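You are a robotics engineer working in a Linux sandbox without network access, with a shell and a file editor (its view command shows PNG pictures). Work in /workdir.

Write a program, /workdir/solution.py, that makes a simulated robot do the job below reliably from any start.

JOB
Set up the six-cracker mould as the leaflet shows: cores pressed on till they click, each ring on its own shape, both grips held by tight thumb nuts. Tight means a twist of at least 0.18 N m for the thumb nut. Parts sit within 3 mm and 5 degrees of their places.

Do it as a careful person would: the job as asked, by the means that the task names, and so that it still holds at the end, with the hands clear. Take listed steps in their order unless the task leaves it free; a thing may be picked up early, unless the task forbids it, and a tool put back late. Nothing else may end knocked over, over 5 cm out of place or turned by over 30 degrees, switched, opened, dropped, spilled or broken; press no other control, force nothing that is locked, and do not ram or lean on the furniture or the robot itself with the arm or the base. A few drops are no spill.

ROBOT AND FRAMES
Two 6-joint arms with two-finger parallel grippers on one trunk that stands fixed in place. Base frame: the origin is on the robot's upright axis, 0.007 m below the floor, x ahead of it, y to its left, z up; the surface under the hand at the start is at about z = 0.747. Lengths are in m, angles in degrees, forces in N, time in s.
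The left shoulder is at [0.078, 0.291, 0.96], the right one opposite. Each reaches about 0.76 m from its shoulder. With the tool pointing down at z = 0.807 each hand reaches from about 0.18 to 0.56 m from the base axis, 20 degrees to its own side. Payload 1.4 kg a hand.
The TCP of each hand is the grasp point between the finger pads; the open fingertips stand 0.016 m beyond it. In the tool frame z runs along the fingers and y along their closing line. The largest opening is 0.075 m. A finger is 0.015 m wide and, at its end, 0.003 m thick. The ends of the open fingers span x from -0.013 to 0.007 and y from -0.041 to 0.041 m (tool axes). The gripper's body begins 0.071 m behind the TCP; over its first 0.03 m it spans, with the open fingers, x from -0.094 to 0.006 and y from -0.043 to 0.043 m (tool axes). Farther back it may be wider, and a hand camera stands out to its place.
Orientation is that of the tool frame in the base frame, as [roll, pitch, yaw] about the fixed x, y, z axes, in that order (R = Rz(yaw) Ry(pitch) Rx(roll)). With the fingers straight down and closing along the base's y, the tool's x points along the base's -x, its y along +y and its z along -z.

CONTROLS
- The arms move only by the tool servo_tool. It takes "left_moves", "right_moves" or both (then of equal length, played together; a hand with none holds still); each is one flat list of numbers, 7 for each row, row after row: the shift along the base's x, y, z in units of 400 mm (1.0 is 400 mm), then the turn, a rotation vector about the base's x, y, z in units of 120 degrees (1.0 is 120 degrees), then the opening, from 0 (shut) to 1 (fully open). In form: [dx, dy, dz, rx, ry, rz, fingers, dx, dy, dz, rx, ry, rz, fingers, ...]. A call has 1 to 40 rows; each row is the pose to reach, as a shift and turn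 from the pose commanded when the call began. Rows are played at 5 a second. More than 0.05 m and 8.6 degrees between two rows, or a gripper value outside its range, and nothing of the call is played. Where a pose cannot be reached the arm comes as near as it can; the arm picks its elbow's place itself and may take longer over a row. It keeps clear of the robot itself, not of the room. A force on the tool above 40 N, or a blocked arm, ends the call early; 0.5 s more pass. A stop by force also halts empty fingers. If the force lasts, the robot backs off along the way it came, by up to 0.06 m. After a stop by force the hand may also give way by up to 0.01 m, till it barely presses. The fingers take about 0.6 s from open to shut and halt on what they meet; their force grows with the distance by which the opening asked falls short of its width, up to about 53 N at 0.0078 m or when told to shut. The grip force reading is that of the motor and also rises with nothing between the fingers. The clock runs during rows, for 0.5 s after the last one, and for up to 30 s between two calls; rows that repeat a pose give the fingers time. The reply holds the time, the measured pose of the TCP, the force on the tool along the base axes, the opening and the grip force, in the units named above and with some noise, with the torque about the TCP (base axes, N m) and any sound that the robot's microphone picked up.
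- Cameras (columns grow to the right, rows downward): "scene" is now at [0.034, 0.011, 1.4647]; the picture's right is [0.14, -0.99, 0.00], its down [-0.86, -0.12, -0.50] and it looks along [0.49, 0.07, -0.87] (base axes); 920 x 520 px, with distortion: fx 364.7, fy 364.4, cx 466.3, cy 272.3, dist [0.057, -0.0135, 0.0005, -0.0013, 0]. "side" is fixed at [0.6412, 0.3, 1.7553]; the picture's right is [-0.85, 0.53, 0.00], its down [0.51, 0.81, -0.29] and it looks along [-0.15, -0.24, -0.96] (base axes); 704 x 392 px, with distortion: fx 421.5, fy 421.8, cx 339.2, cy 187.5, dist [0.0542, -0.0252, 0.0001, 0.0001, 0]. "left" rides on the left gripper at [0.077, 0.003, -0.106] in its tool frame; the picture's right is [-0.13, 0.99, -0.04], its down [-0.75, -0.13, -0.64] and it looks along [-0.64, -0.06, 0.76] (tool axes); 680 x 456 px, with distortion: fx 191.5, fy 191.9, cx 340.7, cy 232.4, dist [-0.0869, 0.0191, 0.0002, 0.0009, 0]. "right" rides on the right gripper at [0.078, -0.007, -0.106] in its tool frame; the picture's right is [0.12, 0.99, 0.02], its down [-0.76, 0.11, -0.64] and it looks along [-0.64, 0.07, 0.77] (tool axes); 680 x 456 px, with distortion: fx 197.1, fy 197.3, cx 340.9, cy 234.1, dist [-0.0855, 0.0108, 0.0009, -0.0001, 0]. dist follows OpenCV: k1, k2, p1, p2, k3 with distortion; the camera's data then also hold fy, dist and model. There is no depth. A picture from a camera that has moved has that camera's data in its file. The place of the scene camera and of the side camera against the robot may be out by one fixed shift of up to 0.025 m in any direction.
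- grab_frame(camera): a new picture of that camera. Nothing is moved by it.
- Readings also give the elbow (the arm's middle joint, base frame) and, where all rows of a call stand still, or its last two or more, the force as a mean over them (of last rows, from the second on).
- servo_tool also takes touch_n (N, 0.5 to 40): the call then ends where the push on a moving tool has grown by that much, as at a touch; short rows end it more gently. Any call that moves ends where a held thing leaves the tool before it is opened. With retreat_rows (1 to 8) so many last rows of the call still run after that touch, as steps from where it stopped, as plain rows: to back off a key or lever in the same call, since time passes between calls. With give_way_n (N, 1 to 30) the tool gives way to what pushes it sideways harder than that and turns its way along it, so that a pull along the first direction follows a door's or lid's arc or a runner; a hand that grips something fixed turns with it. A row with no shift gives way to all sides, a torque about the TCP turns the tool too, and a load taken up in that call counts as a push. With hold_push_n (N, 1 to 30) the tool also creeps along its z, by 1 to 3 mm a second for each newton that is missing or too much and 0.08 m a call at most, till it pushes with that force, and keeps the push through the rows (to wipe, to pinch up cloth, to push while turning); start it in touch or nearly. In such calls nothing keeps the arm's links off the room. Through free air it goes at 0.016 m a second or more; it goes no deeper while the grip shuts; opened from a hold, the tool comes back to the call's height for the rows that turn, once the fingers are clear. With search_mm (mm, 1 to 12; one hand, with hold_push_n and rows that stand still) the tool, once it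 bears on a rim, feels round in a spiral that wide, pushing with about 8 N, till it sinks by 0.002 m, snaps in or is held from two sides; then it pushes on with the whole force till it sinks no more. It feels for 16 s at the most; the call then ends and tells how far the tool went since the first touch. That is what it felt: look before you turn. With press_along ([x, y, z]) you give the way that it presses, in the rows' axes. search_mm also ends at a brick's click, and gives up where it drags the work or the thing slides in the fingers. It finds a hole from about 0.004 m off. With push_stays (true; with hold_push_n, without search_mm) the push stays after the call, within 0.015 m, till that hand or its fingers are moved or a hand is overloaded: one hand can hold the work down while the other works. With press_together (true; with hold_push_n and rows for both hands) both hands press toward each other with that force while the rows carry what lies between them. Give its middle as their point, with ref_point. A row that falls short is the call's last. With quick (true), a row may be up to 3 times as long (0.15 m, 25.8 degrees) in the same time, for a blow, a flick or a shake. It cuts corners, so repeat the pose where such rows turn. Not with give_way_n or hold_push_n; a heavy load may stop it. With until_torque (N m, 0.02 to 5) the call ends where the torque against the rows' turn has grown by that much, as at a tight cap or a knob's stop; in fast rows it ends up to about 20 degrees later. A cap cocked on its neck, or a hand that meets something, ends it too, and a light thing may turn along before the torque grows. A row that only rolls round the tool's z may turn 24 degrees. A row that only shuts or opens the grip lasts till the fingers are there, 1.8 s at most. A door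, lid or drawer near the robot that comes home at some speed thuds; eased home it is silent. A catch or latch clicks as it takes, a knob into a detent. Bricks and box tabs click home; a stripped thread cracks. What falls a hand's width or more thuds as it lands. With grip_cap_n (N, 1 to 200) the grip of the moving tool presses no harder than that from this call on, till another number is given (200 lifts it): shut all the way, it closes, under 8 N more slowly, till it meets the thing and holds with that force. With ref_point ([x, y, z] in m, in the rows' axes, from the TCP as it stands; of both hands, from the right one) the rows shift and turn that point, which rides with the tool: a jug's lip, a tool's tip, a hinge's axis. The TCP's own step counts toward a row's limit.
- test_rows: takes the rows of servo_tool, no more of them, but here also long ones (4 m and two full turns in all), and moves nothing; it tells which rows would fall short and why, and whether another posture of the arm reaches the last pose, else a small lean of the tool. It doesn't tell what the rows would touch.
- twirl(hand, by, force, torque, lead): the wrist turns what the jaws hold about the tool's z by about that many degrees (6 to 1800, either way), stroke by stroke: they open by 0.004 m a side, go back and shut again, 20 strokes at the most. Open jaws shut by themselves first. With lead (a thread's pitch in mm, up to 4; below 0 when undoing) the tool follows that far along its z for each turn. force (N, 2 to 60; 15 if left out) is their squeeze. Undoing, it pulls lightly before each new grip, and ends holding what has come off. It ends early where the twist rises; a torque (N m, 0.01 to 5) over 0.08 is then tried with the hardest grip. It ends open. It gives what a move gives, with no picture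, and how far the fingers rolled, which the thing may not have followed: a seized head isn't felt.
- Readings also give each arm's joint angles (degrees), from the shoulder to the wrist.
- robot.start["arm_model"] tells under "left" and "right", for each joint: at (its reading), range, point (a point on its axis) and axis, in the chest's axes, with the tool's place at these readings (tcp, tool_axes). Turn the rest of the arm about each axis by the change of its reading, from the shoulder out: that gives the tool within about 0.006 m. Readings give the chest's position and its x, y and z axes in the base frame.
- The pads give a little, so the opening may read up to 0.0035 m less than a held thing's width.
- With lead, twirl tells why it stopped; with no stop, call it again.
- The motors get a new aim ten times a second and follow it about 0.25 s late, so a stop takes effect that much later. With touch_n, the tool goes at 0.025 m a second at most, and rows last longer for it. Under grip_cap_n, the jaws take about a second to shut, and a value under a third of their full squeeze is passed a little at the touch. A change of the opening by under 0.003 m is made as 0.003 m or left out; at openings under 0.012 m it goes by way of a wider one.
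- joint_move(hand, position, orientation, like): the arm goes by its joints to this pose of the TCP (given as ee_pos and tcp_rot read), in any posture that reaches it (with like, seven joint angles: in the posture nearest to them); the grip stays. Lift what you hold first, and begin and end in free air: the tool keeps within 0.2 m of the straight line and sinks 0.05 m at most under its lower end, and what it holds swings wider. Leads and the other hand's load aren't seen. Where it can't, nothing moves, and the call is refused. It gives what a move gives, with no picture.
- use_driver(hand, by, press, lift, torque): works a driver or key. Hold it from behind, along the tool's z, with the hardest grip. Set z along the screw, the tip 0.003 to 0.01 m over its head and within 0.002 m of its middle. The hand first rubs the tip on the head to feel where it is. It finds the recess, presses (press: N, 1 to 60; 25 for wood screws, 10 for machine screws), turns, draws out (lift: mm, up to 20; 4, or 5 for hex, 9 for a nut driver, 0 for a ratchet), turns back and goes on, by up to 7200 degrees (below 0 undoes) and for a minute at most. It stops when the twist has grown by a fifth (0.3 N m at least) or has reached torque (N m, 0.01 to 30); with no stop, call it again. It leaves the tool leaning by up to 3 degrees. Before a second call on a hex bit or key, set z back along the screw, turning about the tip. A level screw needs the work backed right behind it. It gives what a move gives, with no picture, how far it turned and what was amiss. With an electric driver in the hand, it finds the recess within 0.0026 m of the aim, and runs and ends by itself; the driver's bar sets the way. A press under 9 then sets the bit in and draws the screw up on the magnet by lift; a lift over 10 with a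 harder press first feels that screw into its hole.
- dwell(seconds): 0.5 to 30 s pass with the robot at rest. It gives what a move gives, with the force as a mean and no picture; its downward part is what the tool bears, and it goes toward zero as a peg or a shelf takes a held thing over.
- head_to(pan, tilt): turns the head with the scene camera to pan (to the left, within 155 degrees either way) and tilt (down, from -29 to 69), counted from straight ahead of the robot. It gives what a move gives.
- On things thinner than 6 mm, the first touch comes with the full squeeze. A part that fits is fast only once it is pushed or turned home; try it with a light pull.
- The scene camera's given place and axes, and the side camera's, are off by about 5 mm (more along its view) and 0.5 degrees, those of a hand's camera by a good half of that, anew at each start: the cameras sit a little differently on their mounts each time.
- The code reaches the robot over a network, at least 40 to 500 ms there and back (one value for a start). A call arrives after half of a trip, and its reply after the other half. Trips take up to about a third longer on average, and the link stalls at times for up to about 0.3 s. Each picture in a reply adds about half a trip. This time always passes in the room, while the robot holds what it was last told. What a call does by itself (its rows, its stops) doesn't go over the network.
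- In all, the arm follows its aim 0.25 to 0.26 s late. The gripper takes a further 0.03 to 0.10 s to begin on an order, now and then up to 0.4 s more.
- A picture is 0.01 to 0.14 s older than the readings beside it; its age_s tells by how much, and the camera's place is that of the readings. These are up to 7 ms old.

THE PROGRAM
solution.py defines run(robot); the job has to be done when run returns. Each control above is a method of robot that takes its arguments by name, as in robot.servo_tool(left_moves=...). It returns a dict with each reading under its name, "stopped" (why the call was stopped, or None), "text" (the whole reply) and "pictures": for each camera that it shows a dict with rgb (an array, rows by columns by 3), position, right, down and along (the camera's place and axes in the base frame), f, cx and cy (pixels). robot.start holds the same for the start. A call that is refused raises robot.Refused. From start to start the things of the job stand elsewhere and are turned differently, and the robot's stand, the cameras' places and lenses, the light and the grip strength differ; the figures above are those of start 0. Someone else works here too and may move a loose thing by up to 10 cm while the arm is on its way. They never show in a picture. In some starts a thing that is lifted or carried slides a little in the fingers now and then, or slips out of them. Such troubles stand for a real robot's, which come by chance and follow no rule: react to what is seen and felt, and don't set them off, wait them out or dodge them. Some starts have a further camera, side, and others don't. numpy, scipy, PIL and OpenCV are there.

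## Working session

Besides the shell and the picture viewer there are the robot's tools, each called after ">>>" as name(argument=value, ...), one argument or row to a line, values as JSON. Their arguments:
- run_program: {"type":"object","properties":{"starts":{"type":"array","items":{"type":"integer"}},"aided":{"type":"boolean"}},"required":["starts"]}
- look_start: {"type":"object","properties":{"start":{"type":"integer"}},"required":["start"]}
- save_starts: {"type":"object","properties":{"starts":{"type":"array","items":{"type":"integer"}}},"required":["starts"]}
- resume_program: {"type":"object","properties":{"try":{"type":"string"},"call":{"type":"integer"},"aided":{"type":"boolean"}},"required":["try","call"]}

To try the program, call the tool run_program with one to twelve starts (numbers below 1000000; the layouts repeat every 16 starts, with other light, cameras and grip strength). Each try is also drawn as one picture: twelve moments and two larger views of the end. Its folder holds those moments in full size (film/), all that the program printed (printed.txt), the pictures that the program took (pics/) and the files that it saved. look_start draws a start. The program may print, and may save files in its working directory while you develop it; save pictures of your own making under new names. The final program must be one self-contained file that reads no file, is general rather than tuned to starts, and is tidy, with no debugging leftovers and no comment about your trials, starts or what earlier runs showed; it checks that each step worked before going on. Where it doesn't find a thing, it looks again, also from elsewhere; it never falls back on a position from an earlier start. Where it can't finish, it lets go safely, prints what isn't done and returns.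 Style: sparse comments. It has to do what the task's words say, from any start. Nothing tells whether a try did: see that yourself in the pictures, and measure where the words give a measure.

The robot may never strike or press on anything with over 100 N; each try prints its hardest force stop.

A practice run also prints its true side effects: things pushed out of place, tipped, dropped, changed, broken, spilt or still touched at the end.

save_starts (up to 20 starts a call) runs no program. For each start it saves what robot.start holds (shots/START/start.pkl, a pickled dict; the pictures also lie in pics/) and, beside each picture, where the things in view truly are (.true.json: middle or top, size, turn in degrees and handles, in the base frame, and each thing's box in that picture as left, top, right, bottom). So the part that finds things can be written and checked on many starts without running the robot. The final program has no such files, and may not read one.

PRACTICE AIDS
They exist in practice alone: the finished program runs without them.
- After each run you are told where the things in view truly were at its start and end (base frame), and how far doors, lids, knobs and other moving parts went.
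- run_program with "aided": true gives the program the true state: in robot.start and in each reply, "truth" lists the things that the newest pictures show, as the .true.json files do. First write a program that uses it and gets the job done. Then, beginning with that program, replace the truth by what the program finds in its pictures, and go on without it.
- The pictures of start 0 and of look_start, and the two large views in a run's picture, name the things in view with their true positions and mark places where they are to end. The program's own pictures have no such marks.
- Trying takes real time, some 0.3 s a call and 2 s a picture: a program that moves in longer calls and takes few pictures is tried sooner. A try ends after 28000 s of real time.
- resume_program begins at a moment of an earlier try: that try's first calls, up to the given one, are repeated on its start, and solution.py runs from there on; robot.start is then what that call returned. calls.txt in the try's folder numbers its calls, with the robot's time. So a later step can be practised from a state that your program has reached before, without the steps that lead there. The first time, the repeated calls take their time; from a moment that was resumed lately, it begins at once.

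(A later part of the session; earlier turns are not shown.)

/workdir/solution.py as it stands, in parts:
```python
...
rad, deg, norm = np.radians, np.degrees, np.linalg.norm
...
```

View /workdir/runs/066_start250/film.png

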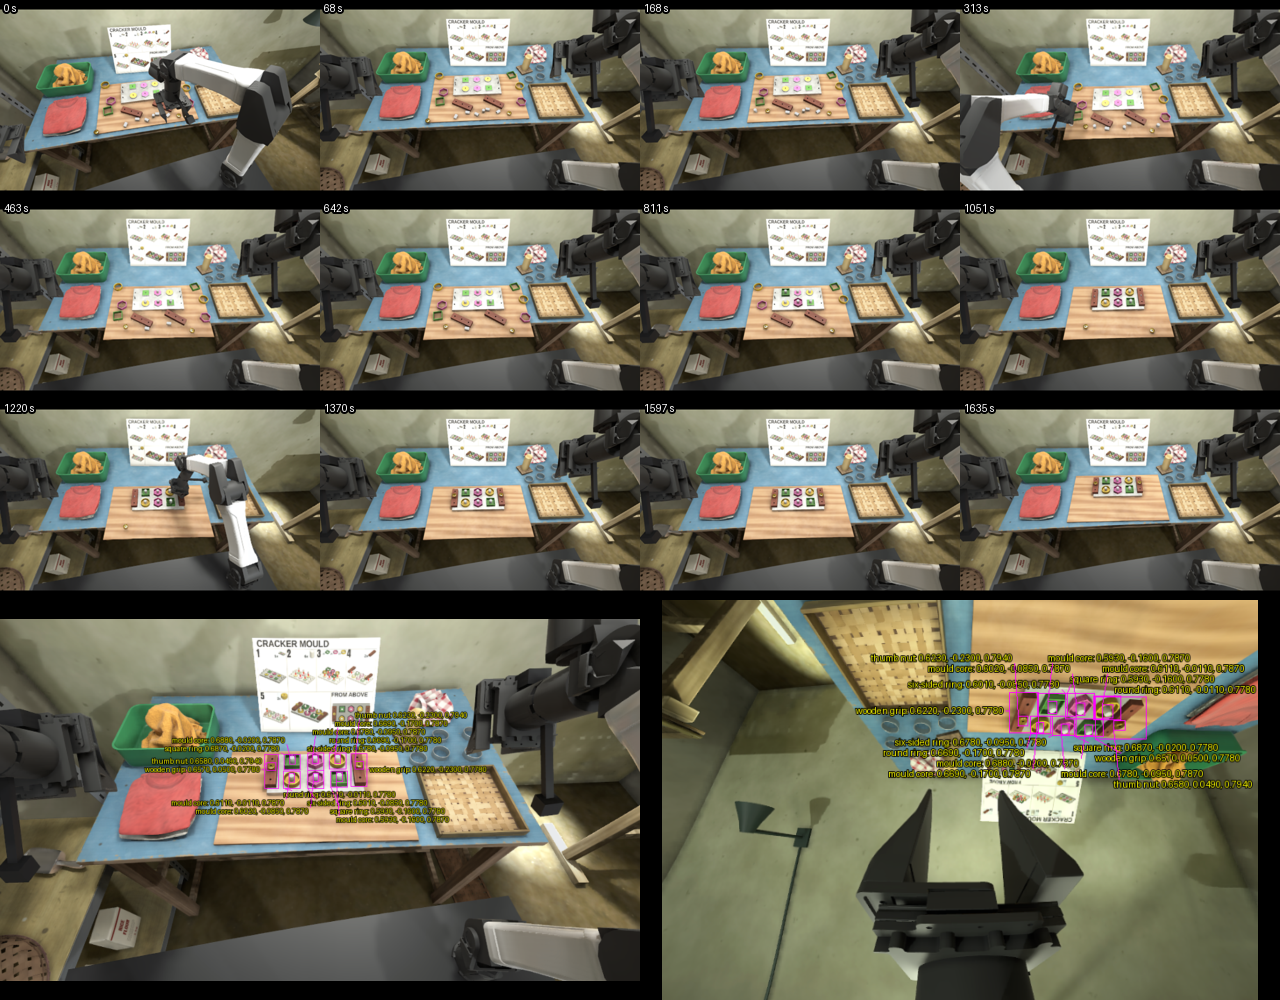

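```bash
cd /workdir && cat > dev/y5.py <<'EOF'
import numpy as np,cv2
# true end places of run 066 in mm: rings (kind x y z yaw) | grips | cores | nuts
D={
241:"r615 119 768 148,h700 53 768 156,s632 -32 768 -84,r709 -23 768 106,h624 44 768 -144,s692 127 768 -174|647 189 768 -174,678 -93 768 -174|616 119 778,624 44 778,693 127 778,709 -23 778,632 -31 778,701 52 778|647 188 785,678 -92 785",
242:"r394 470 773 119,h445 405 773 68,s461 521 773 -142,r561 392 773 -138,h511 456 773 -112,s494 340 773 -52|384 552 773 -142,571 310 773 -142|445 405 783,394 470 783,461 522 783,511 457 783,495 340 783,562 392 783|384 552 791,572 310 791",
243:"r637 -8 776 -108,h628 64 776 -82,s618 135 776 98,r545 125 776 -6,h555 54 776 157,s565 -18 776 -82|609 -76 776 8,574 193 776 -172|564 -18 785,619 135 785,545 125 785,555 54 785,638 -8 785,628 63 785|574 192 792,609 -75 792",
245:"r639 135 778 52,h721 56 778 151,s720 135 778 90,r721 -22 778 -159,h640 55 778 -90,s640 -23 778 91|679 202 777 -180,681 -91 777 1|721 -22 788,640 134 788,640 56 788,720 135 788,640 -22 788,720 56 788|679 203 795,681 -91 795",
246:"r673 -23 776 -59,h667 52 776 -85,s660 127 776 -85,r583 120 776 150,h590 45 776 -85,s596 -30 776 -85|641 -92 775 -175,615 189 775 -175|674 -23 785,583 120 785,590 45 785,667 52 785,660 127 785,597 -30 785|616 189 792,641 -92 792",
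248:"r617 -67 779 -75,h612 -143 779 -94,s694 -74 778 86,r683 -224 778 74,h689 -148 778 26,s606 -219 779 86|660 -4 778 176,640 -287 778 -4|689 -148 788,617 -68 788,695 -73 788,612 -143 788,606 -218 788,684 -224 788|661 -5 795,640 -287 795",
250:"r611 -11 778 -110,h678 -95 778 23,s687 -20 778 -97,r669 -170 778 30,h601 -85 778 -157,s593 -160 778 83|657 50 778 -7,622 -230 778 173|611 -11 787,688 -20 787,678 -95 787,602 -85 787,669 -170 787,593 -160 787|658 49 794,623 -230 794",
251:"r679 81 777 -20,h588 136 777 -16,s605 63 777 -76,r570 208 777 35,h662 153 777 44,s645 226 777 -77|592 280 777 -167,657 9 777 13|645 226 786,662 153 786,571 208 786,588 135 786,679 81 786,605 63 786|593 280 793,657 8 793",
252:"r597 -48 771 -125,h660 -132 771 -159,s671 -59 771 172,r649 -206 771 -178,h586 -121 771 81,s575 -194 771 -98|643 11 771 -9,602 -264 771 -9|660 -133 781,649 -206 781,596 -48 781,585 -121 781,574 -194 781,671 -59 781|644 10 788,602 -264 788",
253:"r586 -352 782 121,h597 -272 782 -157,s504 -342 782 173,r524 -181 782 149,h514 -262 782 -157,s607 -191 782 -7|574 -116 782 173,536 -418 782 -7|525 -181 793,607 -191 793,597 -272 793,514 -261 793,504 -342 793,587 -352 793|575 -116 800,537 -417 800",
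254:"r600 166 767 64,h609 87 767 -23,s681 175 767 96,r699 17 767 -74,h690 97 767 36,s618 8 767 -83|632 240 767 6,666 -56 767 7|699 18 777,609 87 777,681 175 777,600 166 777,690 96 777,618 9 777|633 239 784,666 -55 784",
255:"r638 78 783 -104,h720 1 783 152,s718 80 783 91,r722 -78 783 -170,h640 -1 783 151,s641 -79 783 -89|684 -146 783 -179,677 147 783 -179|642 -79 793,639 78 793,722 -77 793,720 1 793,640 -1 793,719 79 793|677 147 800,683 -146 800"}
tiles=[]
for s,t in D.items():
    r,g,c,n=[x.split(',') for x in t.split('|')];kinds=[x[0] for x in r]
    A=lambda L:np.array([x.lstrip('rhs').split() for x in L],float);r,g,c,n=map(A,(r,g,c,n))
    y=n[0,:2]-n[1,:2];y/=np.linalg.norm(y);x=np.array([y[1],-y[0]]);yaw=np.degrees(np.arctan2(x[1],x[0]))
    off=lambda a,b:np.linalg.norm(a[:,None,:2]-b[None,:,:2],axis=2).min(1).max()
    m=lambda a,p:abs((a+p/2)%p-p/2)
    ang=max([m(q[3]-yaw-30*(k=='h'),{'h':60,'s':90}[k]) for k,q in zip(kinds,r) if k!='r']+[m(q[3]-yaw,180) for q in g])
    u=r[:,:2]-n[:,:2].mean(0);order=''.join(kinds[i] for i in np.lexsort((-u@y,u@x<0)))
    print(s,order,'ring %.1f grip %.1f mm, turn %.1f deg, z spread rings %d cores %d, nut over grip'%(off(r,c),off(g,n),ang,np.ptp(r[:,2]),np.ptp(c[:,2])),n[:,2]-g[:,2].mean())
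    im=cv2.resize(cv2.imread(f'/workdir/runs/066_start{s}/film.png')[440:560,1010:1230],None,fx=1.6,fy=1.6,interpolation=cv2.INTER_CUBIC);cv2.putText(im,str(s),(2,14),0,.5,(0,255,0));tiles.append(im)
cv2.imwrite('/workdir/dev/end066.png',np.vstack([np.hstack(tiles[i:i+4]) for i in (0,4,8)]))
EOF
python3 dev/y5.py; grep -niE "start ?[0-9]|trial|earlier run|debug|TODO|truth|open\(|imwrite|pickle" solution.py; sed -n 1,16p solution.py
```

```text
241 shrrhs ring 1.4 grip 1.0 mm, turn 0.3 deg, z spread rings 0 cores 0, nut over grip [17. 17.]
242 shrrhs ring 1.0 grip 1.0 mm, turn 0.2 deg, z spread rings 0 cores 0, nut over grip [18. 18.]
243 shrrhs ring 1.0 grip 1.0 mm, turn 0.5 deg, z spread rings 0 cores 0, nut over grip [16. 16.]
245 shrrhs ring 1.4 grip 1.0 mm, turn 0.6 deg, z spread rings 0 cores 0, nut over grip [18. 18.]
246 shrrhs ring 1.0 grip 1.0 mm, turn 0.1 deg, z spread rings 0 cores 0, nut over grip [17. 17.]
248 shrrhs ring 1.4 grip 1.4 mm, turn 0.3 deg, z spread rings 1 cores 0, nut over grip [17. 17.]
250 shrrhs ring 1.0 grip 1.4 mm, turn 0.2 deg, z spread rings 0 cores 0, nut over grip [16. 16.]
251 shrrhs ring 1.0 grip 1.0 mm, turn 0.8 deg, z spread rings 0 cores 0, nut over grip [16. 16.]
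252 shrrhs ring 1.0 grip 1.4 mm, turn 0.7 deg, z spread rings 0 cores 0, nut over grip [17. 17.]
253 shrrhs ring 1.0 grip 1.4 mm, turn 0.2 deg, z spread rings 0 cores 0, nut over grip [18. 18.]
254 shrrhs ring 1.0 grip 1.4 mm, turn 0.6 deg, z spread rings 0 cores 0, nut over grip [17. 17.]
255 shrrhs ring 1.4 grip 1.0 mm, turn 0.8 deg, z spread rings 0 cores 0, nut over grip [17. 17.]
"""Sets up the six-cracker mould: cores, rings, grips and thumb nuts, in the leaflet's order."""
import contextlib
import copy
import functools
import itertools
from collections import namedtuple
from types import SimpleNamespace

import cv2
import numpy as np
from scipy.linalg import block_diag
from scipy.ndimage import gaussian_filter1d
from scipy.optimize import least_squares
from scipy.spatial.transform import Rotation

rad, deg, norm = np.radians, np.degrees, np.linalg.norm
```

View /workdir/dev/end066.png

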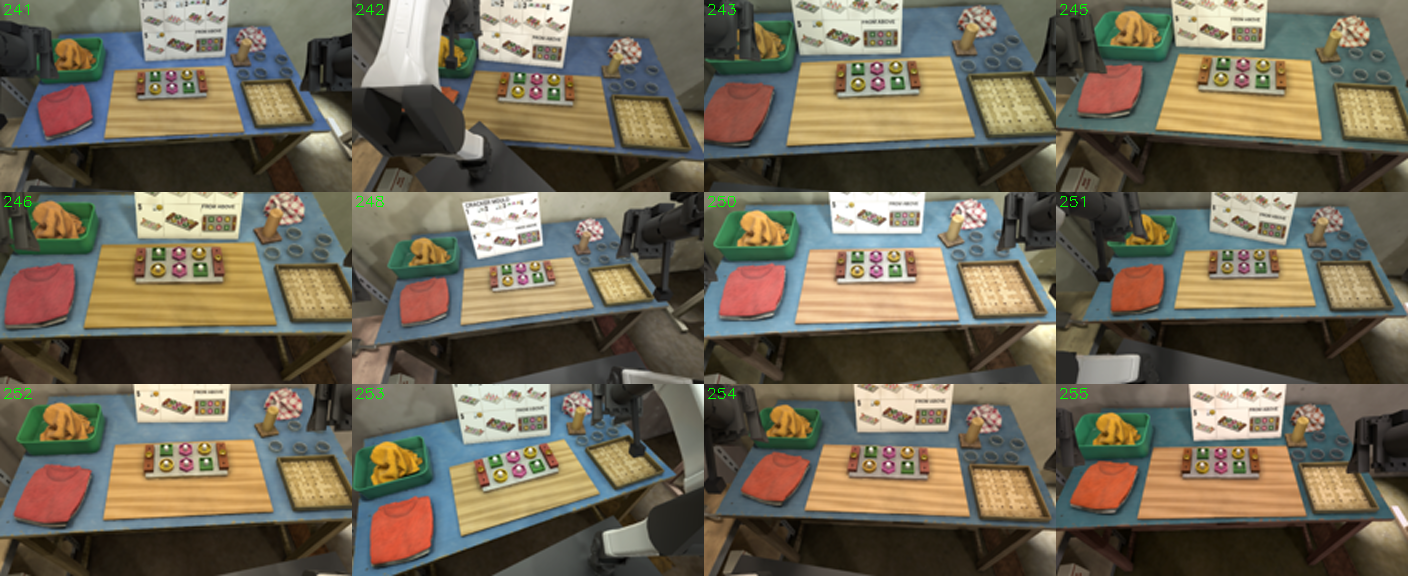

